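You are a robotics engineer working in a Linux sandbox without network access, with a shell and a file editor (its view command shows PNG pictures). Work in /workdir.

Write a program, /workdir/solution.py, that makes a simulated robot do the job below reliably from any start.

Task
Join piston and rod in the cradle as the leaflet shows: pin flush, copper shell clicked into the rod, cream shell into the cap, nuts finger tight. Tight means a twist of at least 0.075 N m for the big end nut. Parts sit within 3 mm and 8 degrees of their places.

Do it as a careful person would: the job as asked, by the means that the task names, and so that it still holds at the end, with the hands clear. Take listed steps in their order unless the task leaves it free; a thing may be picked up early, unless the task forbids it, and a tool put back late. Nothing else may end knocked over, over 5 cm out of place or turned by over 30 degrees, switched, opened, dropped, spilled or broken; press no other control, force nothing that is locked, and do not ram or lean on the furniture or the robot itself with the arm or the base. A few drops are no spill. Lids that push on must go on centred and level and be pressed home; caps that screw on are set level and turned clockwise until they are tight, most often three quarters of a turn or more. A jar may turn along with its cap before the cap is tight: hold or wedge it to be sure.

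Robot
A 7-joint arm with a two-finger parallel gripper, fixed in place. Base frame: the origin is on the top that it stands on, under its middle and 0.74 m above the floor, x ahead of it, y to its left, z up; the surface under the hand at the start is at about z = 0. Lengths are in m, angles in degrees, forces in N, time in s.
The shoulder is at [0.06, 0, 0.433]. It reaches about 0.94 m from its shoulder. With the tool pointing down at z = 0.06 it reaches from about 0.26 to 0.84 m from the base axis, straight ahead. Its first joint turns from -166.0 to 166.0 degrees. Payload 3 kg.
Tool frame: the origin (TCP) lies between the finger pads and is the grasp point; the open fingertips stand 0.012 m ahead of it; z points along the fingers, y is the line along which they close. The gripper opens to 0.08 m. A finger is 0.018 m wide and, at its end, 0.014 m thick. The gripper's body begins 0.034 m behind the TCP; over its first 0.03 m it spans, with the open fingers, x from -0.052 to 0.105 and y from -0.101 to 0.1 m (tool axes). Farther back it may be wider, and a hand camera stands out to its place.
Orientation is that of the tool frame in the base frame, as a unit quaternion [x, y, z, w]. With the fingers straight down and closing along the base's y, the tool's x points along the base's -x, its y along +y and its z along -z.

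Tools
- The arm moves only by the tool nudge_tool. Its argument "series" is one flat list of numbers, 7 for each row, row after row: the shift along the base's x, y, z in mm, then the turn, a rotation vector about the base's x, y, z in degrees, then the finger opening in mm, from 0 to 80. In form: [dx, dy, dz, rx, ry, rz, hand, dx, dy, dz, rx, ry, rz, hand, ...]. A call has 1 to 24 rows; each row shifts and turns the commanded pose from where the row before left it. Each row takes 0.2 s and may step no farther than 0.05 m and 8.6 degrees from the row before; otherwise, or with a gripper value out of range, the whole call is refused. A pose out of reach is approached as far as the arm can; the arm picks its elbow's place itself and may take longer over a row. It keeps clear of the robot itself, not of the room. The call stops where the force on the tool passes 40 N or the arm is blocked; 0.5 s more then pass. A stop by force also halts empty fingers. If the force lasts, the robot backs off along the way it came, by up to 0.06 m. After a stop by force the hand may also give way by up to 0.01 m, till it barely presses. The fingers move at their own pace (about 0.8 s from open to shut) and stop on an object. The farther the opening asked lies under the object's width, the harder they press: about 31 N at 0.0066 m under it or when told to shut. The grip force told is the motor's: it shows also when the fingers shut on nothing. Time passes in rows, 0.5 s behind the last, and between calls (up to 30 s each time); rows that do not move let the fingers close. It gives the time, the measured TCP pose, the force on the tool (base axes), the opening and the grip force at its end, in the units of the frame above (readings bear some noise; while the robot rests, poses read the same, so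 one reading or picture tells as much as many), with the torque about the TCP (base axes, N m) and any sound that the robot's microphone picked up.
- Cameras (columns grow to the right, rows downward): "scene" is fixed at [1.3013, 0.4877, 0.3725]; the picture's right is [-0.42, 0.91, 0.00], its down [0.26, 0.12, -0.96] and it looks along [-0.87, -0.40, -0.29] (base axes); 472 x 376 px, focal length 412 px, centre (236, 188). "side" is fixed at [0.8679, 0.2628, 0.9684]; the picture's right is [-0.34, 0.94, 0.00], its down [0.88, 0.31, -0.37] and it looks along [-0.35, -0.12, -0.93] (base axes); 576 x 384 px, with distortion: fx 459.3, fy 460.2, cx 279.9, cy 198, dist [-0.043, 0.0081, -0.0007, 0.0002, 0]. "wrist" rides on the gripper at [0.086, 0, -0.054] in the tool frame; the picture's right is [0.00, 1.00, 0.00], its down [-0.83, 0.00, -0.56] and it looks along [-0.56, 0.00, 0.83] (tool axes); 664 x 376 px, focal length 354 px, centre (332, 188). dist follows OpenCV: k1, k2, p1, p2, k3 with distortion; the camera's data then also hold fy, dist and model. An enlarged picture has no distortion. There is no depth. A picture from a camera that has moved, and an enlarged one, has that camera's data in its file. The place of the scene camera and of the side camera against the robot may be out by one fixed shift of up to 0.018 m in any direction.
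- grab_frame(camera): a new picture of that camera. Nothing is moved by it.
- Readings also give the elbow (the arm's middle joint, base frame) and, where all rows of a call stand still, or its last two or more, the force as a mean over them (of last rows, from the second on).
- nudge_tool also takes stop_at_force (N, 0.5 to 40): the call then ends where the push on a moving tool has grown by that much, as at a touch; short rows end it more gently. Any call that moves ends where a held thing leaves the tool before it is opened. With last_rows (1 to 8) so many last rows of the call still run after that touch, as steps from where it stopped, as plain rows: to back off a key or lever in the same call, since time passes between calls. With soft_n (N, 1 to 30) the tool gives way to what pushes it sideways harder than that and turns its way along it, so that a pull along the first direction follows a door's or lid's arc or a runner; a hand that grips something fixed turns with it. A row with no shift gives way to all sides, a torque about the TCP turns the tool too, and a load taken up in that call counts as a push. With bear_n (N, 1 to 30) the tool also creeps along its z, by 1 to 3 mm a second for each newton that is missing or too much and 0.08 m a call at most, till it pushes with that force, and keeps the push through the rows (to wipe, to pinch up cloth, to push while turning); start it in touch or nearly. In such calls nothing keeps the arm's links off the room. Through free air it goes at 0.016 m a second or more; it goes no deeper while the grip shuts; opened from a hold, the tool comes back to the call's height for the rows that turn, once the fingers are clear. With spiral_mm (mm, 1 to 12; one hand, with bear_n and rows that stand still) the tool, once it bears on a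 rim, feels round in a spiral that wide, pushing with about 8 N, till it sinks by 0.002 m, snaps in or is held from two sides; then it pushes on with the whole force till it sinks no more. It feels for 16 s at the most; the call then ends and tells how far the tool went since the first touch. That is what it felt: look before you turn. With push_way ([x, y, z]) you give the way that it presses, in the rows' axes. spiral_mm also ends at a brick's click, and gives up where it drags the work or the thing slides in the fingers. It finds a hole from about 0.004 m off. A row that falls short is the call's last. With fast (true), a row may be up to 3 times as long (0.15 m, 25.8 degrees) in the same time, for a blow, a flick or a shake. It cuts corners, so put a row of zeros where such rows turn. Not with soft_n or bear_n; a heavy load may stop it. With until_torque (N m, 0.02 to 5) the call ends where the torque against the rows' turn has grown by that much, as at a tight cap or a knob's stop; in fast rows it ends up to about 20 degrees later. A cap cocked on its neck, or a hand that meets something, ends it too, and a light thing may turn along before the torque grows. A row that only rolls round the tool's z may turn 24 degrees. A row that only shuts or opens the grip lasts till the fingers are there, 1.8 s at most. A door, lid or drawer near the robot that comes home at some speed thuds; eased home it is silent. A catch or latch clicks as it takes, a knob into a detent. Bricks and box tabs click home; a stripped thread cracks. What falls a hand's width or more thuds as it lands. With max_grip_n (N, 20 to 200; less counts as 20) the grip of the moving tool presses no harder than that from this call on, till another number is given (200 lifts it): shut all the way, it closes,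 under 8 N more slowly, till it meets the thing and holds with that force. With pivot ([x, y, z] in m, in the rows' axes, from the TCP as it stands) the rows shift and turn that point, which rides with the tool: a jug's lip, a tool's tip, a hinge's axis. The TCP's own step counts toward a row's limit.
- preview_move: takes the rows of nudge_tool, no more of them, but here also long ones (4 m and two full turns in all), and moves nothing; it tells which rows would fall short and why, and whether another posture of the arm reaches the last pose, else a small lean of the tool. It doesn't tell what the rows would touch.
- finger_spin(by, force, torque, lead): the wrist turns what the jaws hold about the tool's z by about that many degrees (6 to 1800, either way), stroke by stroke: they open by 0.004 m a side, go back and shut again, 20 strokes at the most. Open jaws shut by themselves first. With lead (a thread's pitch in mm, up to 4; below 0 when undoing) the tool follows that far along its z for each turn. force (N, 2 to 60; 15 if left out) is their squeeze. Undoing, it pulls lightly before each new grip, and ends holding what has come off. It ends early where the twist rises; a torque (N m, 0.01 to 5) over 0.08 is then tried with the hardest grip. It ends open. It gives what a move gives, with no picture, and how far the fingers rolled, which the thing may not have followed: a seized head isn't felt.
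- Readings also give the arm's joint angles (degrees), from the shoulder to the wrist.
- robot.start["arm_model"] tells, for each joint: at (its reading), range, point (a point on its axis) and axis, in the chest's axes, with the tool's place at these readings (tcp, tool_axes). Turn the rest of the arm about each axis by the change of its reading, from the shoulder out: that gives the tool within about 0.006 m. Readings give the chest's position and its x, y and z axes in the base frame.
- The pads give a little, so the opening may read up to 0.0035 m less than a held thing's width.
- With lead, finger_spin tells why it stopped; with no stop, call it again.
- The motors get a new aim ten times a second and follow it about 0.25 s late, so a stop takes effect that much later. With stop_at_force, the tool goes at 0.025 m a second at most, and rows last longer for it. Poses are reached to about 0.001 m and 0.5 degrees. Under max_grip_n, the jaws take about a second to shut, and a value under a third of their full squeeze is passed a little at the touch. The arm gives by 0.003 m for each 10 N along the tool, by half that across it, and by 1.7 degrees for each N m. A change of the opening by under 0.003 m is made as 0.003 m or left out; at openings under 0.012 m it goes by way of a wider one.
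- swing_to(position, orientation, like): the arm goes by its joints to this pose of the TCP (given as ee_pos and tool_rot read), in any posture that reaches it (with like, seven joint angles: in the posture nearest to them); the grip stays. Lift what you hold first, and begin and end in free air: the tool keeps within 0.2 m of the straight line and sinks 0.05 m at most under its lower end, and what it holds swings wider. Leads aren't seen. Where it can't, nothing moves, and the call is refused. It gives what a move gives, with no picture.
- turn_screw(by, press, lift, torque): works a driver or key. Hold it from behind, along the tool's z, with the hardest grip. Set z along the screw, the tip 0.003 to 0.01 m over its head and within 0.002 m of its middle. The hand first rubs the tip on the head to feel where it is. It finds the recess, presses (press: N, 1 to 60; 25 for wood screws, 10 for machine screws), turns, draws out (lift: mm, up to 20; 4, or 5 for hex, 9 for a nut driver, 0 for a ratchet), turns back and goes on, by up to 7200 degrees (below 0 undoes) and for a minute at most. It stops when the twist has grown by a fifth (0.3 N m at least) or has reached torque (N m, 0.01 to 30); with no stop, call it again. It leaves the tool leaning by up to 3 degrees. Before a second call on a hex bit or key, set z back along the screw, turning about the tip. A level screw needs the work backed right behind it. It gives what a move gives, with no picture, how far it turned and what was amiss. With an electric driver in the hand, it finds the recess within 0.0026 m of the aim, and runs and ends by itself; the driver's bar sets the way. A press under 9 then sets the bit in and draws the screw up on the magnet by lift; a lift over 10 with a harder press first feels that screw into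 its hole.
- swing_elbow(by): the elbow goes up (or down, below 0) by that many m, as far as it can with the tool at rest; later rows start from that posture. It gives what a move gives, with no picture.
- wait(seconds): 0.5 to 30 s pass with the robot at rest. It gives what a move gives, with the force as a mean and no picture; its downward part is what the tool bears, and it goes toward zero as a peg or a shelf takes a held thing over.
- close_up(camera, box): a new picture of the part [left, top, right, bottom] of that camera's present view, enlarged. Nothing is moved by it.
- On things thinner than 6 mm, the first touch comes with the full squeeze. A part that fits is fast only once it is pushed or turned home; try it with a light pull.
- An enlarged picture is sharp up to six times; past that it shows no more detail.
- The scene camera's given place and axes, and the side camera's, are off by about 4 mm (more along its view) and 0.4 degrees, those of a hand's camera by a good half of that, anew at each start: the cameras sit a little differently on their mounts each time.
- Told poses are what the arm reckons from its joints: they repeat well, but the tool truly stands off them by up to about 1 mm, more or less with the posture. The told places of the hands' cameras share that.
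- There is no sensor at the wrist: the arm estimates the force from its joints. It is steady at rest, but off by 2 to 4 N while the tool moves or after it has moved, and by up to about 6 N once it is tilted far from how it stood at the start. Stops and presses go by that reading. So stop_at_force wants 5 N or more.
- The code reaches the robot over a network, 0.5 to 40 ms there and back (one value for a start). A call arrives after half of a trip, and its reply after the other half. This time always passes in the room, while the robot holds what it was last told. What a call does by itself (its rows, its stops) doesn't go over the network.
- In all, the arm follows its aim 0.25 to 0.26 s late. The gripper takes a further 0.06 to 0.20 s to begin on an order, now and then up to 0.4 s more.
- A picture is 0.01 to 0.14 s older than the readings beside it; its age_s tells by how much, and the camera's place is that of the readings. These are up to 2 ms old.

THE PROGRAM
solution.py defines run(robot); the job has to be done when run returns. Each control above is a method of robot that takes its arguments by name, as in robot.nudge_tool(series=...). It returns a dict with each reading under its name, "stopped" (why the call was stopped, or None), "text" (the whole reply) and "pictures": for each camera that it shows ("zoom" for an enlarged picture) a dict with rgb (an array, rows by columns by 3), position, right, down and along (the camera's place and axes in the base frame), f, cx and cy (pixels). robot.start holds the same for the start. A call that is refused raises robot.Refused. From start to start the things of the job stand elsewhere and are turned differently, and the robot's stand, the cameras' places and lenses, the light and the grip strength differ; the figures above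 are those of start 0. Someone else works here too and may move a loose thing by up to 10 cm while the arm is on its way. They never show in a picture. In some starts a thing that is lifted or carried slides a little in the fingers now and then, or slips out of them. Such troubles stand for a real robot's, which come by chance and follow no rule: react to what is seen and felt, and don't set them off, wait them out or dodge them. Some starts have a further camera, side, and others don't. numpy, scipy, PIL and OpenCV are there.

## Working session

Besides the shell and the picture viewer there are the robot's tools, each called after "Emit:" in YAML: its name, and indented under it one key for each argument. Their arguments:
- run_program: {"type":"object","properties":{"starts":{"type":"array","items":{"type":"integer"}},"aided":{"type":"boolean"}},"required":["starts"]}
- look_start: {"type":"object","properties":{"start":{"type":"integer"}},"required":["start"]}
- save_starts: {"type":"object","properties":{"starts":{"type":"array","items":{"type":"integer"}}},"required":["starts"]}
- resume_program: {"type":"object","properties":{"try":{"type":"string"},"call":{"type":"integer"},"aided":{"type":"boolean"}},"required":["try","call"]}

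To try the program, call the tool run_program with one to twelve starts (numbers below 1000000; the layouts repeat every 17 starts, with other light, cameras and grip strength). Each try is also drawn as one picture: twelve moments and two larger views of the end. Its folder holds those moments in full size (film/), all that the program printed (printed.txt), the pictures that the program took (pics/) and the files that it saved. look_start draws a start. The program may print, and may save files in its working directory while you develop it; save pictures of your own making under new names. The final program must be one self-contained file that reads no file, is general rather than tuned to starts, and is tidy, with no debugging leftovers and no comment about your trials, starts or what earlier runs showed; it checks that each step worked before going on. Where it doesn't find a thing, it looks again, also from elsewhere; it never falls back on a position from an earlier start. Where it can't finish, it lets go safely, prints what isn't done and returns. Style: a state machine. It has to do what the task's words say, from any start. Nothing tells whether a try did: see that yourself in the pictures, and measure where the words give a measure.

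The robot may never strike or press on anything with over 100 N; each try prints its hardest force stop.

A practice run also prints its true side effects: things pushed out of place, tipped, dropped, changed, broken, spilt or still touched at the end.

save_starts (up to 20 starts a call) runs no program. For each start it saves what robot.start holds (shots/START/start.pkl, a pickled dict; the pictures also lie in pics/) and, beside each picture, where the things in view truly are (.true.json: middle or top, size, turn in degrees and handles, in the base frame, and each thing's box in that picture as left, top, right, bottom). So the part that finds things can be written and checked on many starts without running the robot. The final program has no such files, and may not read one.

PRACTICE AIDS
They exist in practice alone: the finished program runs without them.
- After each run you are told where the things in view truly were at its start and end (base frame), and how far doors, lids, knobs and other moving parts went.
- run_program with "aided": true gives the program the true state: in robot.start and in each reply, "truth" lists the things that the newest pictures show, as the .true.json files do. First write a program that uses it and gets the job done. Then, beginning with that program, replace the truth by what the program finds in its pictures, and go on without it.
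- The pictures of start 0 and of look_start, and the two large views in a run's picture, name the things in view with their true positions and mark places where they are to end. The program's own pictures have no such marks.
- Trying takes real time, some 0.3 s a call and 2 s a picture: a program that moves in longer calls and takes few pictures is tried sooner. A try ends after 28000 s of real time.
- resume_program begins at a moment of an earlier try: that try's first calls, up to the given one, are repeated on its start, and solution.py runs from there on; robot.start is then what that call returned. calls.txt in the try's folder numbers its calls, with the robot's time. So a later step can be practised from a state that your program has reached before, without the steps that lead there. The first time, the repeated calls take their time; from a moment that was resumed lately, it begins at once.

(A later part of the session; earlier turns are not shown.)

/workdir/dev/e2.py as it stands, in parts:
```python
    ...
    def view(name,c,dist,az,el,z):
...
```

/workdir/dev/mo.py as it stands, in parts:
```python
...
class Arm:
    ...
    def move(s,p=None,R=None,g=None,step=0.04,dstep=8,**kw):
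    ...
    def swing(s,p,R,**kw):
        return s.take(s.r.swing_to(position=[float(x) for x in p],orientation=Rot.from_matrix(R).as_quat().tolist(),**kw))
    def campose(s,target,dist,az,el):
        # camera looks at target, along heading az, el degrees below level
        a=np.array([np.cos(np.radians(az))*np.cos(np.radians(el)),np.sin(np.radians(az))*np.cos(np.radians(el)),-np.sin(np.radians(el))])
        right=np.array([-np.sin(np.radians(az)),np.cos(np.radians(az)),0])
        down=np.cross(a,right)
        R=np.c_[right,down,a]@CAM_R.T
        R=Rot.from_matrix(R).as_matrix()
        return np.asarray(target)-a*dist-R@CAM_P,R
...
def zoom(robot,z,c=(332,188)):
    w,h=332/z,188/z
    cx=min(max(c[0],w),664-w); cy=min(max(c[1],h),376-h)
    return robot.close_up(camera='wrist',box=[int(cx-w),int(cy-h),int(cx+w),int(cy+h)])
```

View /tmp/a.png

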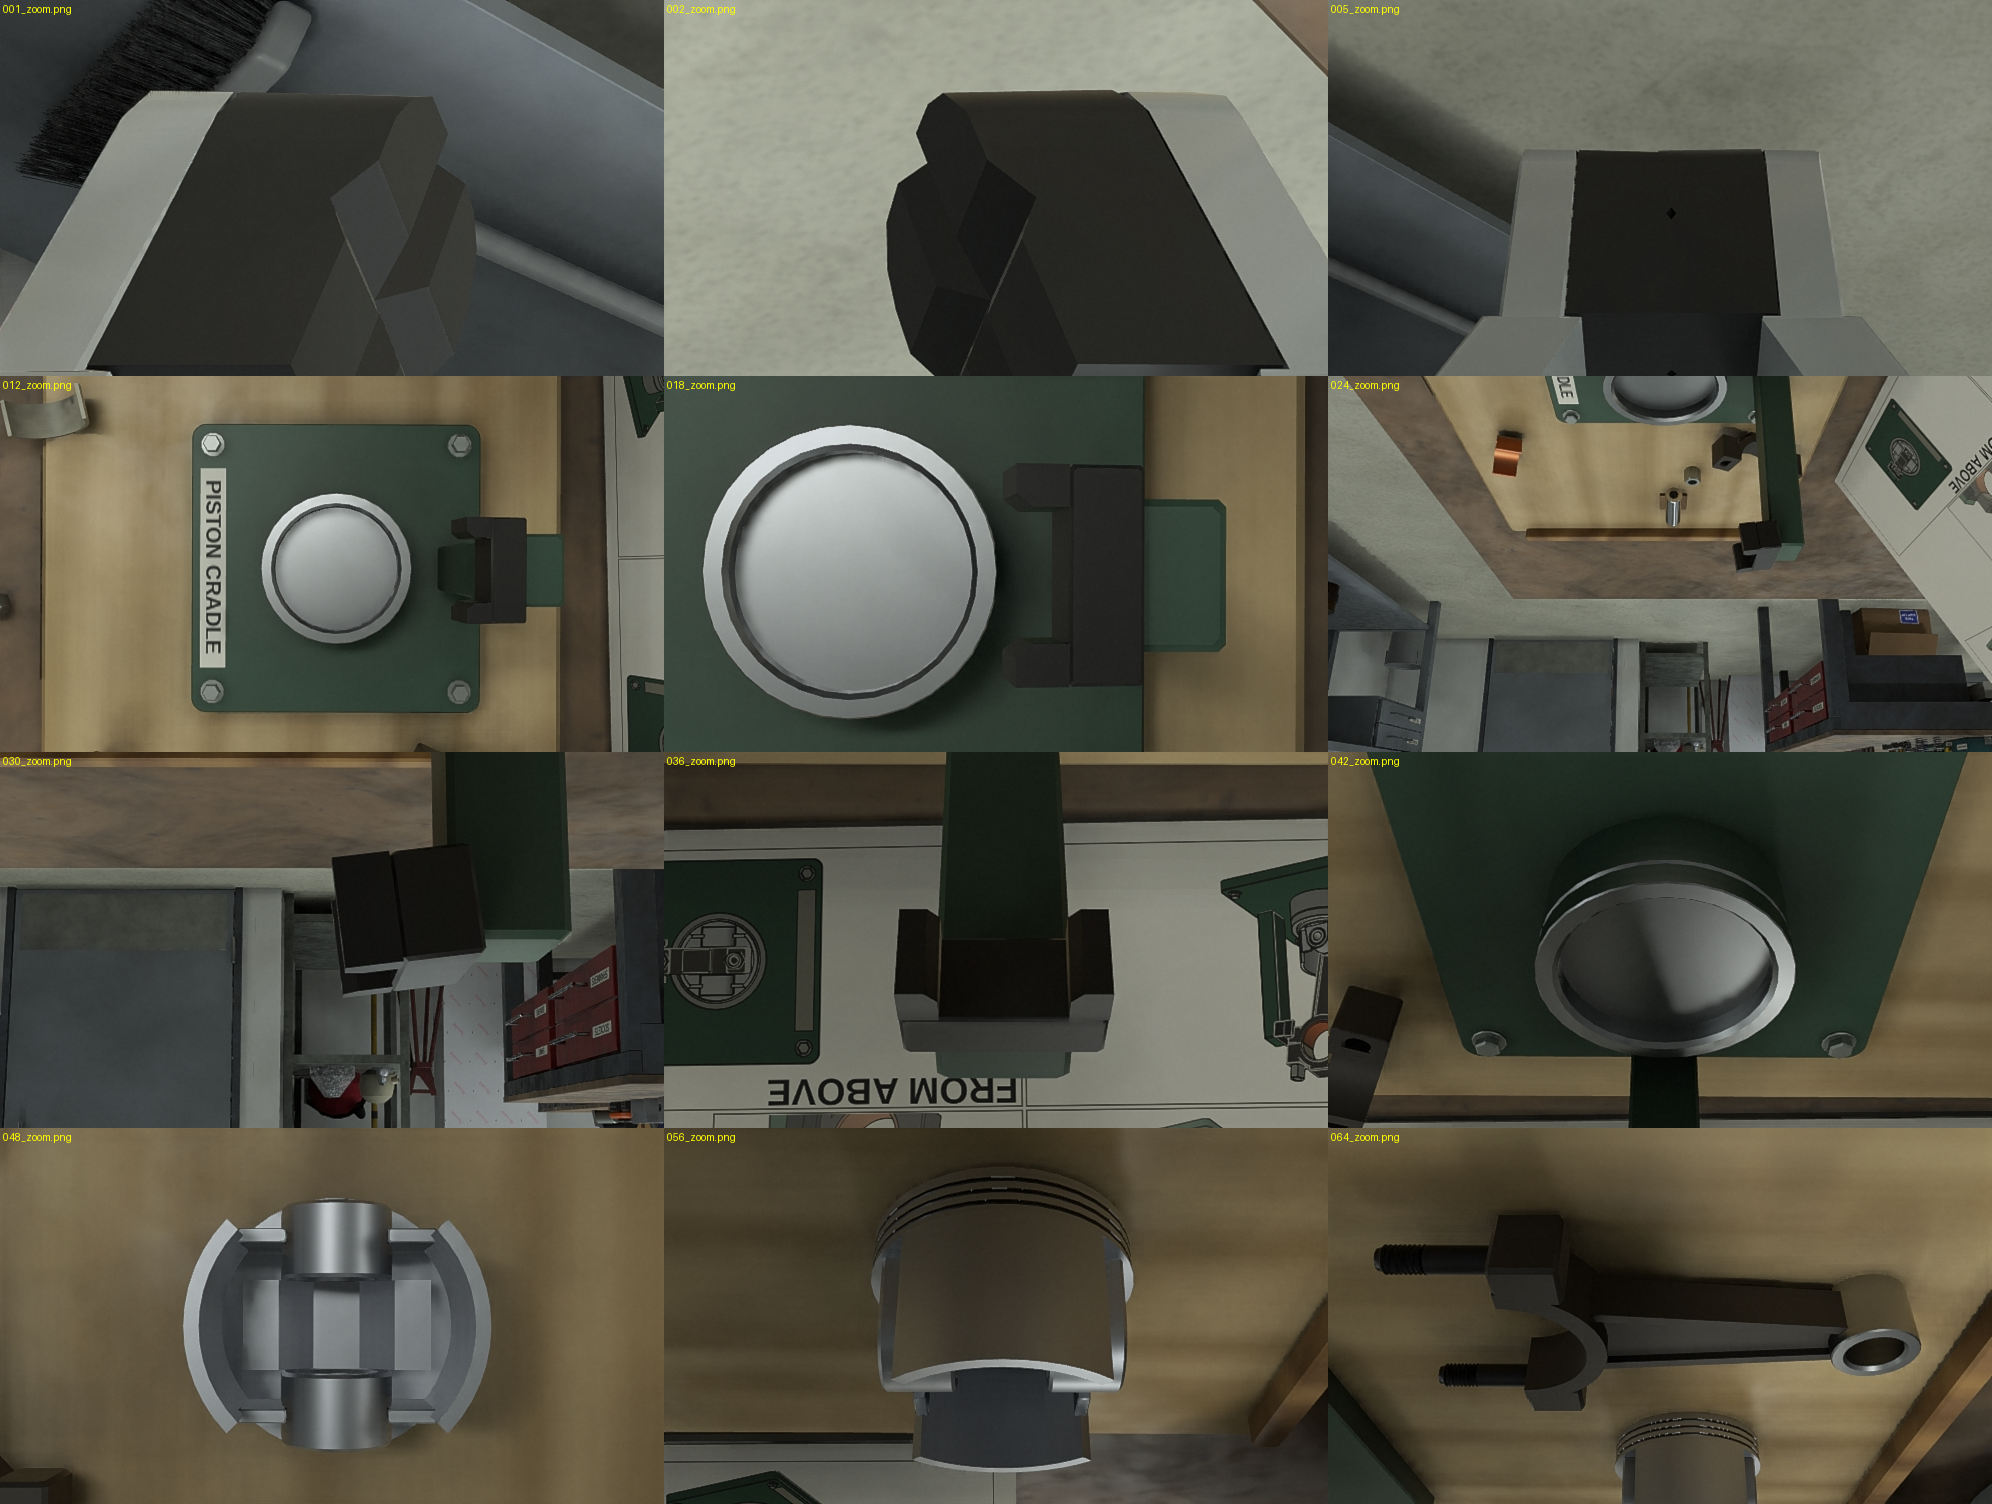

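View /tmp/b.png

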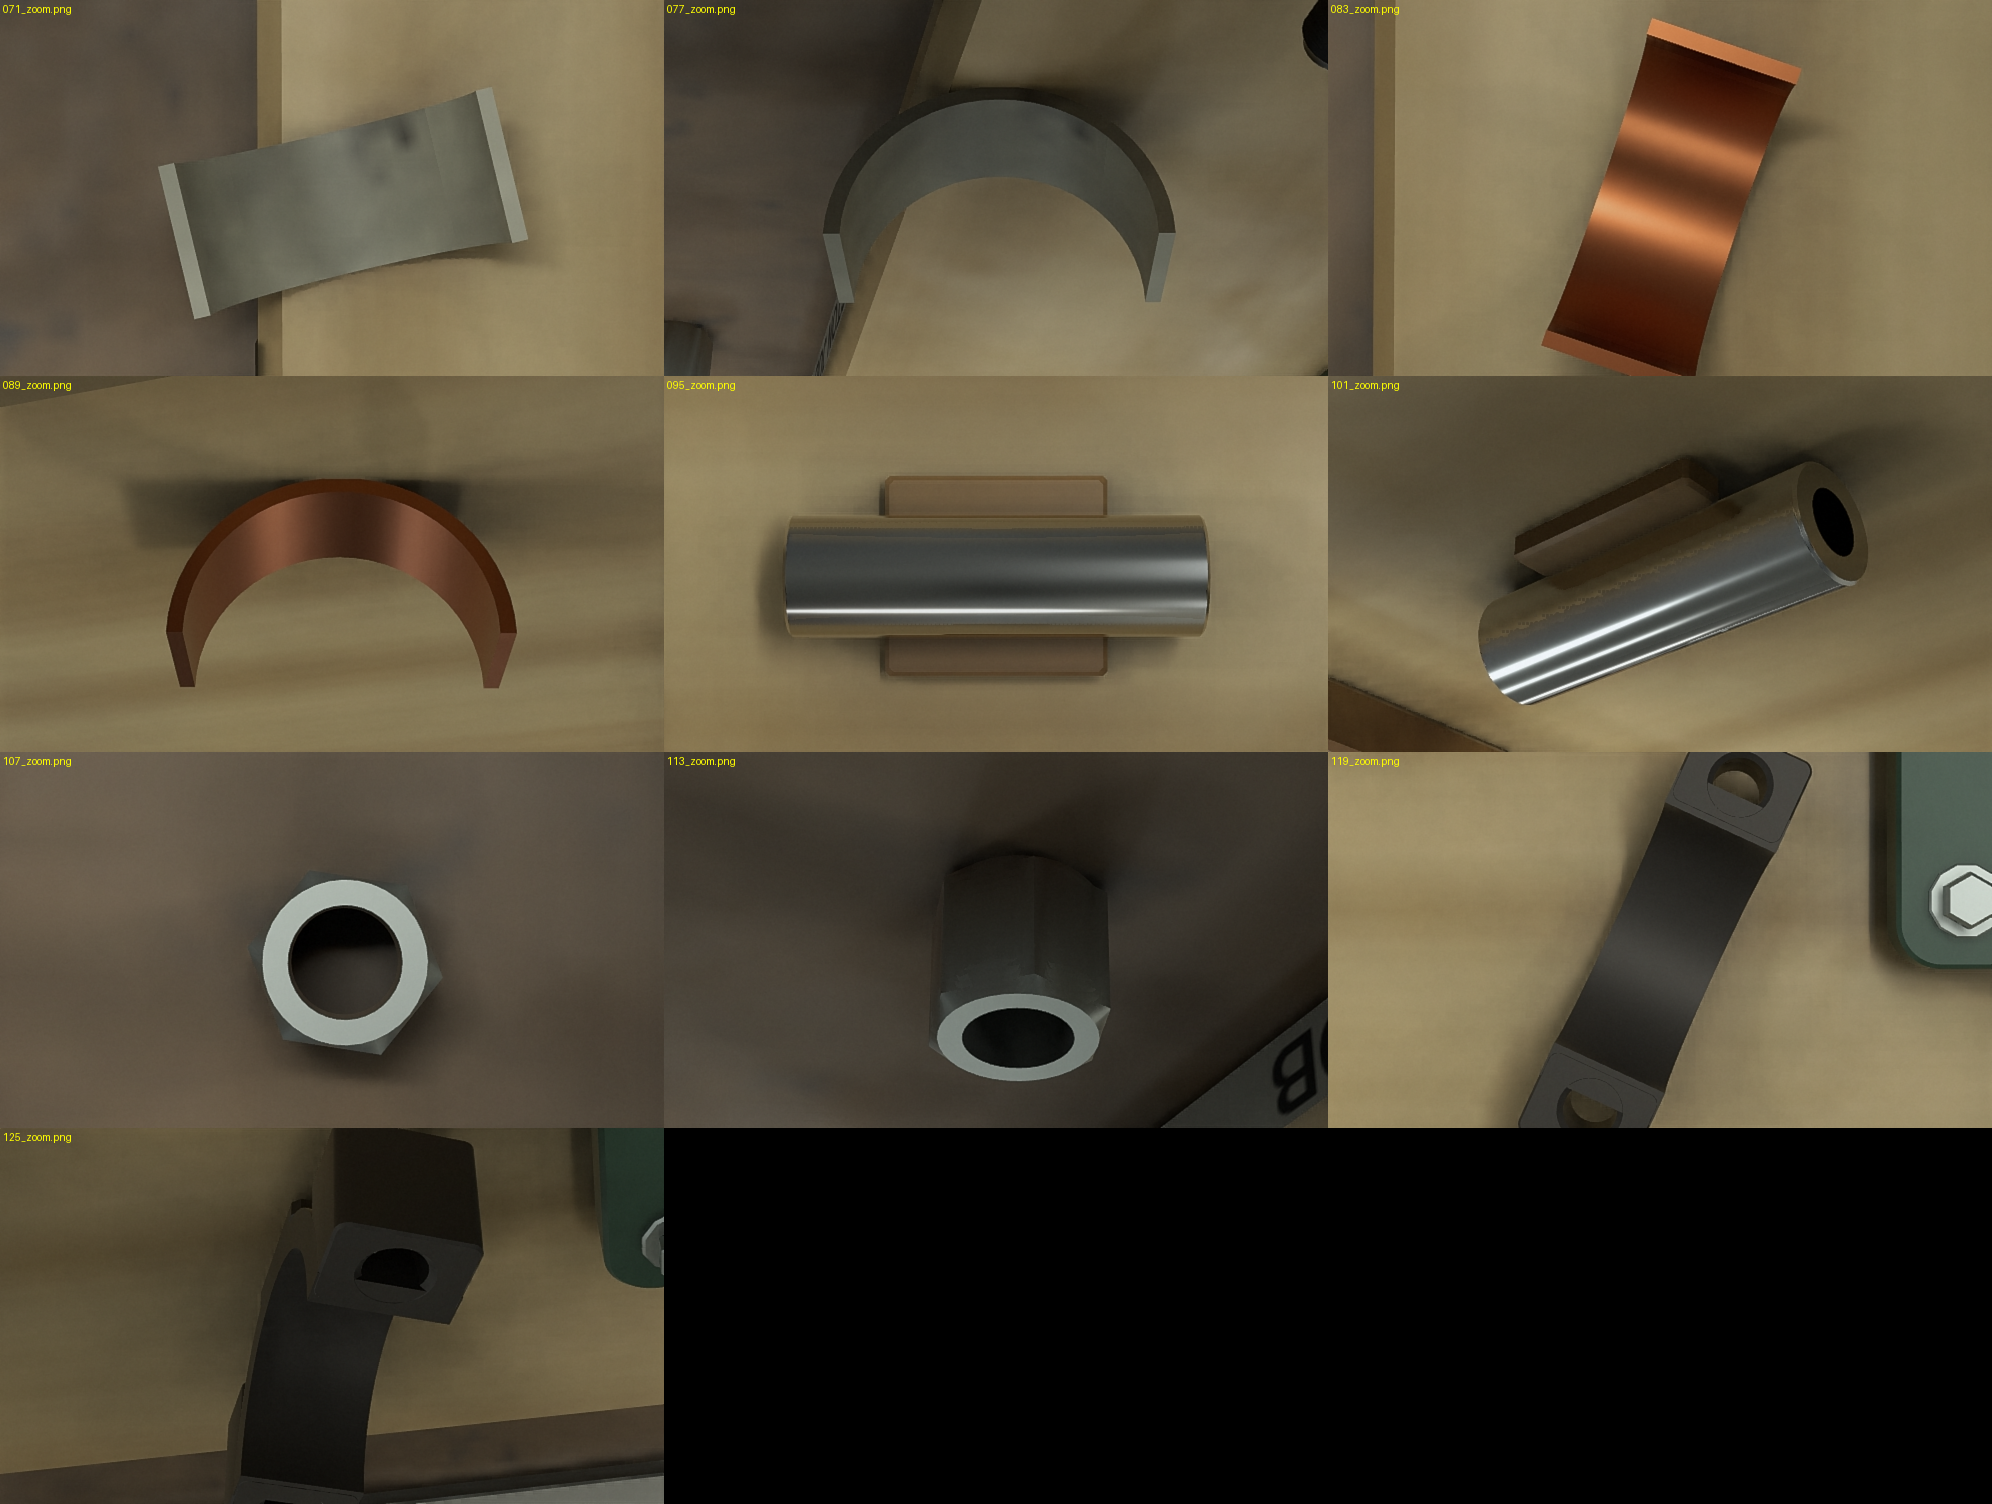

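```bash
cd /workdir; python3 - <<'E'
import pickle,json,numpy as np
from scipy.spatial.transform import Rotation as Rot
np.set_printoptions(precision=4,suppress=True,linewidth=200)
for i in range(17):
    s=pickle.load(open(f'shots/{i}/start.pkl','rb'))
    p=s['pictures']['wrist']; R=Rot.from_quat(s['tool_rot']).as_matrix()
    m=s['arm_model']
    Rm=np.array(m['tool_axes']).T
    print(i,s['tool_rot'],R.T@(p['position']-s['ee_pos']),R.T@p['along'],R.T@p['right'],Rm.T@p['along'],np.array(m['tcp'])+s['chest position']-s['ee_pos'],p['f'],p['cx'],p['cy'],p['rgb'].shape)
E
cat runs/006_start4/pics/012_zoom.json; echo; cat runs/006_start4/pics/018_zoom.json; head -20 runs/006_start4/calls.txt
```

```text
0 [0.0, 1.0, 0.0, 0.0] [ 0.0855  0.0003 -0.0545] [-0.5617 -0.0006  0.8273] [-0.0008  1.      0.0003] [-0.5611  0.0002  0.8277] [ 0.0001 -0.0003  0.    ] 354.3 332.0 188.0 (376, 664, 3)
1 [0.0, 1.0, 0.0, 0.0] [ 0.0859 -0.0003 -0.0547] [-0.5619 -0.0005  0.8272] [0.0003 1.     0.0007] [-0.5621 -0.0002  0.8271] [-0.0001 -0.0001  0.    ] 354.3 332.0 188.0 (376, 664, 3)
2 [0.0, 1.0, 0.0, 0.0] [ 0.0851  0.0001 -0.0546] [-0.5636  0.001   0.826 ] [ 0.0014  1.     -0.0002] [-0.5634  0.0007  0.8261] [0.0003 0.0001 0.    ] 354.3 332.0 188.0 (376, 664, 3)
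3 [0.0, 1.0, 0.0, 0.0] [ 0.0854 -0.0002 -0.0549] [-0.5636  0.0003  0.8261] [ 0.0004  1.     -0.0001] [-0.5633 -0.0002  0.8263] [-0.0002 -0.0001 -0.0002] 354.3 332.0 188.0 (376, 664, 3)
4 [0.001, 1.0, 0.0, 0.0] [ 0.086   0.0004 -0.0548] [-0.5623 -0.0009  0.8269] [-0.0004  1.      0.0008] [-0.5617  0.0003  0.8273] [0.     0.0001 0.0001] 354.3 332.0 188.0 (376, 664, 3)
5 [0.001, 1.0, 0.0, 0.0] [ 0.0853  0.0002 -0.0545] [-0.5633  0.0002  0.8262] [-0.0004  1.     -0.0004] [-0.5627  0.0001  0.8266] [-0.0002  0.0003 -0.0002] 354.3 332.0 188.0 (376, 664, 3)
6 [0.001, 1.0, 0.0, 0.001] [ 0.0857  0.0005 -0.0549] [-0.5623  0.0016  0.8269] [-0.0006  1.     -0.0024] [-0.5629  0.0014  0.8265] [-0.0002  0.0001 -0.    ] 354.3 332.0 188.0 (376, 664, 3)
7 [-0.001, 1.0, 0.001, 0.0] [ 0.0853 -0.0002 -0.0548] [-0.5633  0.0003  0.8262] [0.0009 1.     0.0002] [-0.5627  0.0012  0.8266] [0.0001 0.0002 0.    ] 354.3 332.0 188.0 (376, 664, 3)
8 [0.0, 1.0, 0.0, 0.0] [ 0.0861 -0.0001 -0.0549] [-0.5637  0.0006  0.826 ] [ 0.0005  1.     -0.0004] [-0.5638  0.0005  0.8259] [ 0.0002 -0.0001  0.0002] 354.3 332.0 188.0 (376, 664, 3)
9 [0.0, 1.0, -0.001, 0.001] [ 0.0857 -0.0001 -0.0547] [-0.5614  0.0009  0.8274] [ 0.0006  1.     -0.0007] [-0.5621  0.0009  0.827 ] [0.     0.0002 0.    ] 354.3 332.0 188.0 (376, 664, 3)
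10 [-0.001, 1.0, 0.0, 0.0] [ 0.0858  0.0003 -0.055 ] [-0.5625  0.0005  0.8269] [-0.0006  1.     -0.001 ] [-0.5627  0.0005  0.8267] [-0.0001 -0.      0.0001] 354.3 332.0 188.0 (376, 664, 3)
11 [0.0, 1.0, 0.0, 0.0] [ 0.0858  0.0001 -0.0546] [-0.5618 -0.002   0.8273] [-0.002  1.     0.001] [-0.5615 -0.0021  0.8275] [-0.0001 -0.0001  0.0001] 354.3 332.0 188.0 (376, 664, 3)
12 [0.0, 1.0, 0.0, 0.0] [ 0.0855 -0.0001 -0.0547] [-0.5621  0.0001  0.8271] [-0.0006  1.     -0.0005] [-0.562   0.0001  0.8272] [ 0.0001 -0.0003 -0.0002] 354.3 332.0 188.0 (376, 664, 3)
13 [0.0, 1.0, 0.0, 0.0] [ 0.0857  0.0002 -0.055 ] [-0.5643  0.0011  0.8256] [ 0.0008  1.     -0.0007] [-0.5648  0.001   0.8253] [-0.0001  0.0003  0.0002] 354.3 332.0 188.0 (376, 664, 3)
14 [0.0, 1.0, 0.0, 0.0] [ 0.0858 -0.0001 -0.0549] [-0.5621  0.0005  0.8271] [-0.0002  1.     -0.0008] [-0.5628  0.001   0.8266] [-0.0002 -0.0003 -0.0001] 354.3 332.0 188.0 (376, 664, 3)
15 [-0.001, 1.0, 0.0, 0.0] [ 0.0857  0.0001 -0.0547] [-0.562  -0.0013  0.8271] [-0.0011  1.      0.0007] [-0.5617 -0.0007  0.8273] [0.     0.0002 0.0001] 354.3 332.0 188.0 (376, 664, 3)
16 [0.0, 1.0, 0.0, 0.0] [ 0.0858 -0.0002 -0.0545] [-0.5635  0.0004  0.8261] [ 0.0003  1.     -0.0003] [-0.5632  0.0003  0.8263] [-0.0001  0.0001 -0.0001] 354.3 332.0 188.0 (376, 664, 3)
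{"position": [0.4143, 0.2798, 0.3607], "right": [-0.7087, 0.7055, -0.0002], "down": [0.7055, 0.7087, -0.0004], "along": [-0.0001, -0.0004, -1.0], "f": 601.7, "cx": 332.8, "cy": 188.8, "age_s": 0.021}
{"position": [0.3862, 0.3076, 0.3309], "right": [-0.7087, 0.7055, -0.0005], "down": [0.7055, 0.7087, -0.0001], "along": [0.0003, -0.0004, -1.0], "f": 1064.6, "cx": 333.5, "cy": 189.5, "age_s": 0.044}1 0.0 s close_up
2 0.1 s close_up
3 1.6 s nudge_tool
4 3.1 s wait
5 3.1 s close_up
6 4.5 s nudge_tool
7 5.2 s nudge_tool
8 7.1 s swing_to
9 8.0 s nudge_tool
10 9.1 s wait
11 9.1 s close_up
12 10.0 s nudge_tool
13 10.8 s swing_to
14 11.9 s nudge_tool
15 13.0 s wait
16 13.0 s close_up
17 14.1 s nudge_tool
18 18.4 s swing_to
19 19.4 s nudge_tool
20 20.4 s wait
```

```bash
cd /workdir; cat > dev/vis0.py <<'E'
import numpy as np, cv2, json
from scipy.spatial.transform import Rotation as Rot
from PIL import Image
MM=1e-3
def pose(p=(0,0,0),R=np.eye(3)):
    T=np.eye(4); T[:3,:3]=R; T[:3,3]=p; return T
def Rv(x=0,y=0,z=0): return Rot.from_rotvec([x,y,z],degrees=True).as_matrix()
def apply(T,X): return np.asarray(X)@T[:3,:3].T+T[:3,3]
def inv(T): return pose(-T[:3,:3].T@T[:3,3],T[:3,:3].T)
def exp6(v): return pose(v[:3],Rot.from_rotvec(v[3:]).as_matrix())
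def loft(rings,closed=False):
    rings=np.asarray(rings,float); k,n,_=rings.shape
    faces=[[i*n+j,i*n+(j+1)%n,(i+1)%k*n+(j+1)%n,(i+1)%k*n+j] for i in range(k if closed else k-1) for j in range(n)]
    if not closed: faces+=[list(range(n))[::-1],list(range((k-1)*n,k*n))]
    return rings.reshape(-1,3),faces
def prism(outline,z0,z1):
    return loft([[(x,y,z) for x,y in outline] for z in (z0,z1)])
def box(x0,x1,y0,y1,z0,z1): return prism([(x0,y0),(x1,y0),(x1,y1),(x0,y1)],z0,z1)
def rounded(hx,hy,r,n=4):
    return [(sx*(hx-r)+r*np.cos(a),sy*(hy-r)+r*np.sin(a)) for q,(sx,sy) in enumerate([(1,1),(-1,1),(-1,-1),(1,-1)]) for a in np.linspace(q*np.pi/2,(q+1)*np.pi/2,n)]
def lathe(profile,hollow=False,n=36):
    a=np.arange(n)*2*np.pi/n
    return loft([np.c_[r*np.cos(a),r*np.sin(a),np.full(n,z)] for r,z in profile],hollow)
def arc(r0,r1,z0,z1,a0,a1,n=19):
    return loft([[(r*np.cos(a),r*np.sin(a),z) for r,z in [(r0,z0),(r1,z0),(r1,z1),(r0,z1)]] for a in np.radians(np.linspace(a0,a1,n))])
def put(solid,at=(0,0,0),R=np.eye(3)): return solid[0]@R.T+at,solid[1]
def pair(*solids): return [put(s,R=Rv(z=a)) for s in solids for a in (0,180)]
ALONG_X=np.array([[0,0,1],[1,0,0],[0,1,0.]])   # z->x, x->y, y->z
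class Shape:
    def __init__(s,solids):
        V=[];tris=[];edges=[];normals=[];base=0
        for v,faces in solids:
            N=np.array([np.cross(v[f],v[np.roll(f,-1)]).sum(0) for f in faces])
            flip=np.sign(sum(n@v[f[0]] for n,f in zip(N,faces)))
            N=flip*N/np.linalg.norm(N,axis=1,keepdims=True)
            sides={}
            for n,f in zip(N,faces):
                tris+=[[base+f[0],base+f[i],base+f[i+1]][::int(flip)] for i in range(1,len(f)-1)]
                for a,b in zip(f,np.roll(f,-1)): sides.setdefault((base+min(a,b),base+max(a,b)),[]).append(n)
            edges+=list(sides); normals+=list(sides.values()); V.append(v); base+=len(v)
        s.V=np.vstack(V)*MM; s.tris=np.array(tris); s.edges=np.array(edges); s.normals=np.array(normals)
        s.sharp=(s.normals[:,0]*s.normals[:,1]).sum(1)<0.8
    def hides(s,eye,X,slack=0.0003):
        a,b,c=(s.V[s.tris[:,i]]-eye for i in range(3))
        n=np.cross(b-a,c-a); h=(n*a).sum(1); fr=h<0
        a,b,c,n,h=a[fr],b[fr],c[fr],n[fr],h[fr]
        d=X-eye; L=np.linalg.norm(d,axis=1,keepdims=True); d=d/L
        hit=(d@np.cross(a,b).T<=0)&(d@np.cross(b,c).T<=0)&(d@np.cross(c,a).T<=0)
        return (hit&((d@n.T)*(L-slack)<h)).any(1)
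    def outline(s,eye,step):
        a,b=s.V[s.edges[:,0]],s.V[s.edges[:,1]]
        front=np.einsum('eij,ej->ei',s.normals,eye-a)>0
        rim=front[:,0]!=front[:,1]
        e=np.flatnonzero(rim|(s.sharp&front.any(1)))
        ends=np.cumsum(np.linalg.norm(b[e]-a[e],axis=1))
        at=np.arange(step/2,ends[-1],step); k=np.searchsorted(ends,at); e_=e[k]
        t=1-(ends[k]-at)/np.linalg.norm(b[e_]-a[e_],axis=1)
        X=a[e_]+t[:,None]*(b[e_]-a[e_])
        ok=~s.hides(eye,X)
        return e_[ok],t[ok]
    def pts(s,e,t):
        a,b=s.V[s.edges[e,0]],s.V[s.edges[e,1]]
        return a+t[:,None]*(b-a),(b-a)/np.linalg.norm(b-a,axis=1,keepdims=True)
class View:
    def __init__(s,pic):
        s.rgb=pic['rgb']; s.f=pic['f']; s.c=np.array([pic['cx'],pic['cy']])
        R=Rot.from_matrix(np.c_[pic['right'],pic['down'],pic['along']]).as_matrix()
        s.told=pose(pic['position'],R); s.T=s.told.copy()
        s.img=cv2.GaussianBlur(np.log(s.rgb.astype(np.float32)+12),(0,0),0.9)
    def px(s,Xc): return s.c-0.5+s.f*Xc[:,:2]/Xc[:,2:]
    def project(s,X): return s.px(apply(inv(s.T),np.atleast_2d(X)))
    def ray(s,u): 
        d=np.r_[(np.array(u)+0.5-s.c)/s.f,1]; return s.T[:3,:3]@d/np.linalg.norm(d)
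    def onz(s,u,z):
        d=s.ray(u); return s.T[:3,3]+d*(z-s.T[2,3])/d[2]
def load(path):
    path=path.replace('.png','')
    p=json.load(open(path+'.json')); p['rgb']=np.array(Image.open(path+'.png').convert('RGB')); return View(p)
def triangulate(obs):
    A=np.zeros((3,3));b=np.zeros(3)
    for v,u in obs:
        d=v.ray(u);M=np.eye(3)-np.outer(d,d);A+=M;b+=M@v.T[:3,3]
    return np.linalg.solve(A,b)
def search(view,u,n,reach,floor=0.012):
    k=int(np.ceil(reach*2))+2; off=np.arange(-k,k+1)
    prof=0
    for sh in (-1,0,1):
        P=(u[:,None]+off[None,:,None]*n[:,None]+sh*1.5*n[:,None,::-1]*[1,-1]).astype(np.float32)
        prof=prof+cv2.remap(view.img,P[...,0],P[...,1],cv2.INTER_LINEAR,borderMode=cv2.BORDER_REPLICATE)/3
    g=np.linalg.norm(prof[:,2:]-prof[:,:-2],axis=2)/2; off=off[1:-1]
    peak=(g[:,1:-1]>=g[:,2:])&(g[:,1:-1]>g[:,:-2])
    sc=np.where(peak,np.sqrt(g[:,1:-1])*np.exp(-0.5*(off[1:-1]/reach)**2),0)
    j=sc.argmax(1)+1; i=np.arange(len(u))
    l,m,r=g[i,j-1],g[i,j],g[i,j+1]
    d=off[j]+0.5*(l-r)/np.minimum(l-2*m+r,-1e-9)
    w=np.clip((m-floor)/0.04,0,1)*(sc.max(1)>0)
    H,W=view.rgb.shape[:2]
    w*=(u[:,0]>3)&(u[:,0]<W-4)&(u[:,1]>3)&(u[:,1]<H-4)
    return np.where(w>0,d,0),w
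def overlay(view,items,gain=1.0,scale=1,step=None):
    im=np.clip(255*(view.rgb/255.)**(1/gain),0,255).astype(np.uint8)
    im=cv2.resize(im,None,fx=scale,fy=scale,interpolation=cv2.INTER_CUBIC)
    for sh,T in items:
        eye=apply(inv(T),view.T[:3,3])
        e,t=sh.outline(eye,step or 4*np.linalg.norm(eye-sh.V.mean(0))/view.f/scale); X,_=sh.pts(e,t)
        for u in (view.project(apply(T,X))+0.5)*scale-0.5:
            if 0<=u[0]<im.shape[1]-1 and 0<=u[1]<im.shape[0]-1: im[int(round(u[1])),int(round(u[0]))]=(255,0,255)
    return im
def grid(ims,cols,out):
    H=max(i.shape[0] for i in ims);W=max(i.shape[1] for i in ims)
    o=np.zeros((H*((len(ims)+cols-1)//cols),W*cols,3),np.uint8)
    for k,i in enumerate(ims): o[k//cols*H:k//cols*H+i.shape[0],k%cols*W:k%cols*W+i.shape[1]]=i
    Image.fromarray(o).save(out)
E
cat > dev/t1.py <<'E'
from vis0 import *
np.set_printoptions(precision=2,suppress=True,linewidth=200)
L=lambda n: load(f'/workdir/runs/006_start4/pics/{n:03d}_zoom')
v={n:L(n) for n in [12,18,24,30,36,42,48,56,64]}
C=pose([0.414,0.279,0],Rv(z=45))
def tri(name,*o): print(name,apply(inv(C),triangulate([(v[a],(x,y)) for a,x,y in o]))*1000)
# fork back block top corners
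tri('fork back -X +Y',(18,479,90),(12,526,142),(30,485,196),(36,441,299))
tri('fork back +X +Y',(18,479,310),(12,526,246),(36,239,299))
tri('post top -X',(18,562,127),(12,563,160),(30,571,180),(36,405,325))
tri('prong tip -X',(18,339,100),(12,451,146),(36,449,243))
tri('bolt +X+Y',(12,459,316),(42,160,292))
tri('bolt -X+Y',(12,460,69),(42,513,293))
tri('cup centre',(12,336,193),(18,186,196),(42,337,213))
tri('cup -Y',(12,262,193),(18,39,196),(42,337,131))
tri('cup +Y',(12,411,193),(18,332,196),(42,337,303))
tri('cup floor -Y',(12,276,193),(18,72,196),(42,337,147))
tri('plate +Y',(12,480,193),(42,250,305))
E
cd dev; python3 t1.py
```

```text
fork back -X +Y [-16.05  62.55 165.91]
fork back +X +Y [ 18.03  62.49 167.09]
post top -X [-10.55  76.12 162.49]
prong tip -X [-14.41  39.11 172.02]
bolt +X+Y [68.85 70.18 30.5 ]
bolt -X+Y [-67.52  69.77  30.66]
cup centre [ 1.41  1.66 51.94]
cup -Y [  1.52 -35.45  57.64]
cup +Y [ 1.25 39.7  57.32]
cup floor -Y [  1.5  -28.05  55.36]
plate +Y [17.69 78.23 32.89]
```

```bash
cd /workdir/dev; cat > pfit.py <<'E'
from vis0 import *
np.set_printoptions(precision=2,suppress=True,linewidth=200)
def pfit(objs,views,cam=None,reaches=(12,8,5,3,2,2),fitcam=False,viewsd=(0.0003,0.0005),vs=None):
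    """objs: list of dict(make,par,free,T,views,posesd). views: dict."""
    cam=np.zeros(6) if cam is None else cam.copy()
    keys=list(views); dv={k:np.zeros(6) for k in keys} if vs is None else vs
    for o in objs: o.setdefault('d',np.zeros(6)); o.setdefault('par0',dict(o['par']))
    def setv(cam,dv):
        for k in keys: views[k].T=views[k].told@exp6(cam)@exp6(dv[k])
    for reach in reaches:
        setv(cam,dv)
        off=6+6*len(keys); n=off+sum(6+len(o['free']) for o in objs)
        H=np.zeros((n,n)); g=np.zeros(n); tot=[]
        def prior(i,x,sd): H[i,i]+=1/sd**2; g[i]-=x/sd**2
        for j in range(6): prior(j,cam[j]*fitcam,([0.003,0.005][j//3] if fitcam else 1e-9))
        for a,k in enumerate(keys):
            for j in range(6): prior(6+6*a+j,dv[k][j],viewsd[j//3])
        for o in objs:
            sh=Shape(o['make'](**o['par'])); T=o['T']@exp6(o['d'])
            alt=[Shape(o['make'](**{**o['par'],p:o['par'][p]+0.01})) for p in o['free']]
            for j in range(6): prior(off+j,o['d'][j],o['posesd'][j])
            for j,p in enumerate(o['free']): prior(off+6+j,o['par'][p]-o['par0'][p],2.0)
            for k in o['views']:
                v=views[k]; eye=apply(inv(T),v.T[:3,3])
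                e,t=sh.outline(eye,5*np.linalg.norm(eye-sh.V.mean(0))/v.f); X,D=sh.pts(e,t)
                u=v.project(apply(T,X)); tt=v.project(apply(T,X+1e-4*D))-u; nn=tt[:,::-1]*[1,-1]; nn/=np.linalg.norm(nn,axis=1,keepdims=True)
                d,w=search(v,u,nn,reach)
                w=w/(1+(d/(0.3*reach))**2)**2*0.3
                J=np.zeros((len(u),n)); T0=v.T.copy()
                for j in range(6):
                    ee=np.zeros(6); ee[j]=1e-6
                    J[:,off+j]=((v.project(apply(T@exp6(ee),X))-u)*nn).sum(1)/1e-6
                    v.T=T0@exp6(ee); J[:,j]=J[:,6+6*keys.index(k)+j]=((v.project(apply(T,X))-u)*nn).sum(1)/1e-6; v.T=T0
                for j,s2 in enumerate(alt): J[:,off+6+j]=((v.project(apply(T,s2.pts(e,t)[0]))-u)*nn).sum(1)/0.01
                H+=J.T@(J*w[:,None]); g+=J.T@(w*d); tot.append(np.median(np.abs(d[w>0.001])))
            o['off']=off; off+=6+len(o['free'])
        x=np.linalg.solve(H,g); sd=np.sqrt(np.diag(np.linalg.inv(H)))
        cam+=x[:6]
        for a,k in enumerate(keys): dv[k]=dv[k]+x[6+6*a:12+6*a]
        for o in objs:
            o['d']=o['d']+x[o['off']:o['off']+6]
            for j,p in enumerate(o['free']): o['par'][p]+=x[o['off']+6+j]
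    setv(cam,dv)
    print('med',np.array(tot))
    print('cam',cam[:3]*1e3,np.degrees(cam[3:]))
    for k in keys: print(' view',k,dv[k][:3]*1e3,np.degrees(dv[k][3:]))
    for o in objs:
        print('d',o['d'][:3]*1e3,np.degrees(o['d'][3:]))
        print(', '.join(f"{p}={o['par'][p]:.2f}"+('?' if sd[o['off']+6+j]>0.3 else '') for j,p in enumerate(o['free'])))
        o['Tf']=o['T']@exp6(o['d']); o['shape']=Shape(o['make'](**o['par']))
    return cam,dv
E
cat > t2.py <<'E'
from pfit import *
import pickle
L=lambda n: load(f'/workdir/runs/006_start4/pics/{n:03d}_zoom')
v={n:L(n) for n in [12,18,24,30,36,42]}
def cradle(ph,pz,R,Ri,Rc,top,floor,cb,px,py0,py1,pt,fx,fy0,fy1,fs,ft,fz0,fz1,lx,ly0,ly1):
    return [prism(rounded(ph,ph,7),12,pz),
     lathe([(R,cb),(R,top),(Rc,top),(Ri,top-(Rc-Ri)),(Ri,floor)]),
     box(-px,px,py0,py1,pz,pt),box(-fx,fx,fy0,fy1,fz0,fz1),box(fs,fx,ft,fy0,fz0,fz1),box(-fx,-fs,ft,fy0,fz0,fz1),
     box(-lx,lx,ly0,ly1,pz,pz+0.01)]
par=dict(ph=80,pz=24,R=37.5,Ri=31.5,Rc=33,top=57,floor=48,cb=46,px=12,py0=56,py1=75,pt=162,fx=17,fy0=50,fy1=61,fs=10.4,ft=39,fz0=149,fz1=166,lx=55,ly0=-75,ly1=-61)
o=dict(make=cradle,par=par,free=[p for p in par if p not in ('ph',)],T=pose([0.414,0.279,0],Rv(z=45)),views=list(v),posesd=[.001]*3+[.002]*3)
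cam,dv=pfit([o],v,fitcam=True,reaches=(20,14,12,8,5,3,2,2))
pickle.dump(cam,open('cam4.pkl','wb'))
grid([overlay(v[k],[(o['shape'],o['Tf'])],1.6) for k in v],3,'/tmp/a.png')
E
python3 t2.py
```

```text
med [0.15 0.78 0.66 0.35 0.51 0.25]
cam [-0.31 -1.96  2.95] [ 0.16 -0.02 -0.11]
 view 12 [-0.35 -0.28  0.37] [ 0.01 -0.01 -0.  ]
 view 18 [ 0.16 -0.03  0.19] [0.01 0.01 0.  ]
 view 24 [-0.09  0.2  -0.02] [-0.01 -0.01 -0.  ]
 view 30 [ 0.62  0.31 -0.08] [-0.01  0.02  0.  ]
 view 36 [-0.18 -0.18  0.01] [ 0.01 -0.01 -0.  ]
 view 42 [-0.16 -0.04 -0.45] [ 0. -0. -0.]
d [-0.66  1.24 -1.09] [-0.    0.01  0.05]
pz=25.17?, R=38.01, Ri=32.99, Rc=33.02, top=53.23?, floor=46.02?, cb=46.61?, px=11.71, py0=53.84, py1=73.85, pt=161.25?, fx=16.84, fy0=48.90, fy1=59.50, fs=10.40, ft=38.00, fz0=149.73?, fz1=165.66?, lx=55.31?, ly0=-75.33, ly1=-61.00
```

View /tmp/a.png

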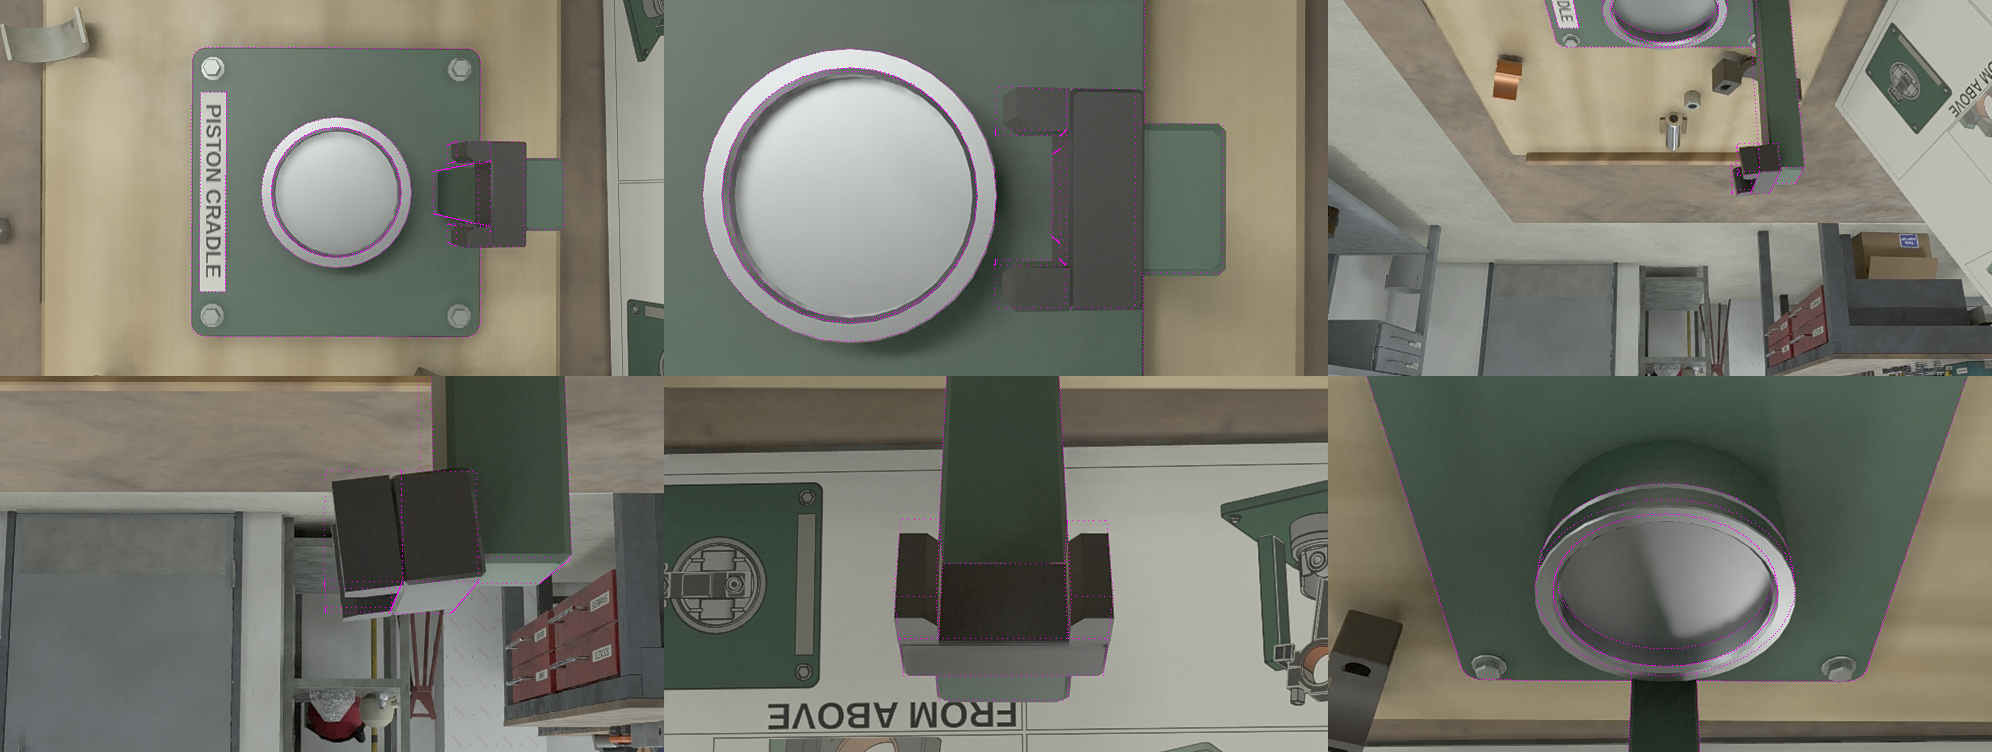

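```bash
cd /workdir; cat > dev/e3.py <<'E'
def run(robot):
    A=Arm(robot)
    T={t['name']:t for t in robot.start['truth']}
    C=np.array([0.414,0.279,0]); yaw=45
    def view(name,c,dist,az,el,z,over=False):
        p,R=A.campose(c,dist,az+yaw,el)
        A.move([A.p[0],A.p[1],0.33])
        try: A.swing([p[0],p[1],0.33],R)
        except robot.Refused as e: print('refused',name,e); return
        A.move(p,R)
        robot.wait(seconds=0.5)
        r=zoom(robot,z)
        P=r['pictures']['zoom']
        print(name,az,el,np.round(A.p-p,4),A.last['joint angles'],np.round(A.R.T@(P['position']-A.p),4),np.round(A.R.T@P['along'],4))
        return r
    for g in (80,50,20):
        A.move(g=g); r=robot.wait(seconds=1); print(r['opening'])
        dx=(g/2+7)*354/93
        zoom(robot,4,(332-dx,320)); zoom(robot,4,(332+dx,320))
    A.move(g=80)
    for az,el in [(0,56),(45,56),(90,56),(-45,56),(-90,56),(-135,56),(0,110),(-90,90),(90,85),(60,35),(-20,40)]:
        view('cradle',C+[0,0,0.07],0.30,az,el,1.5)
    view('rod',np.array(T['forged rod']['centre']),0.19,0,80,1.2)
    view('rod',np.array(T['forged rod']['centre']),0.19,-90,85,1.9)
    view('rod',np.array(T['forged rod']['centre']),0.19,-90,56,1.9)
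    view('piston',np.array(T['slipper piston']['centre']),0.19,-60,65,2.2)
    view('piston',np.array(T['slipper piston']['centre']),0.19,130,45,2.2)
    view('piston',np.array(T['slipper piston']['centre']),0.19,170,50,2.2)
    view('cap',np.array([0.445,0.419,0.027]),0.22,150,50,3)
    view('cap',np.array([0.445,0.419,0.027]),0.26,30,80,2.4)
    view('cap',np.array([0.445,0.419,0.027]),0.26,160,28,3.5)
E
cat dev/mo.py dev/e3.py > solution.py
```

```text
(no output)
```

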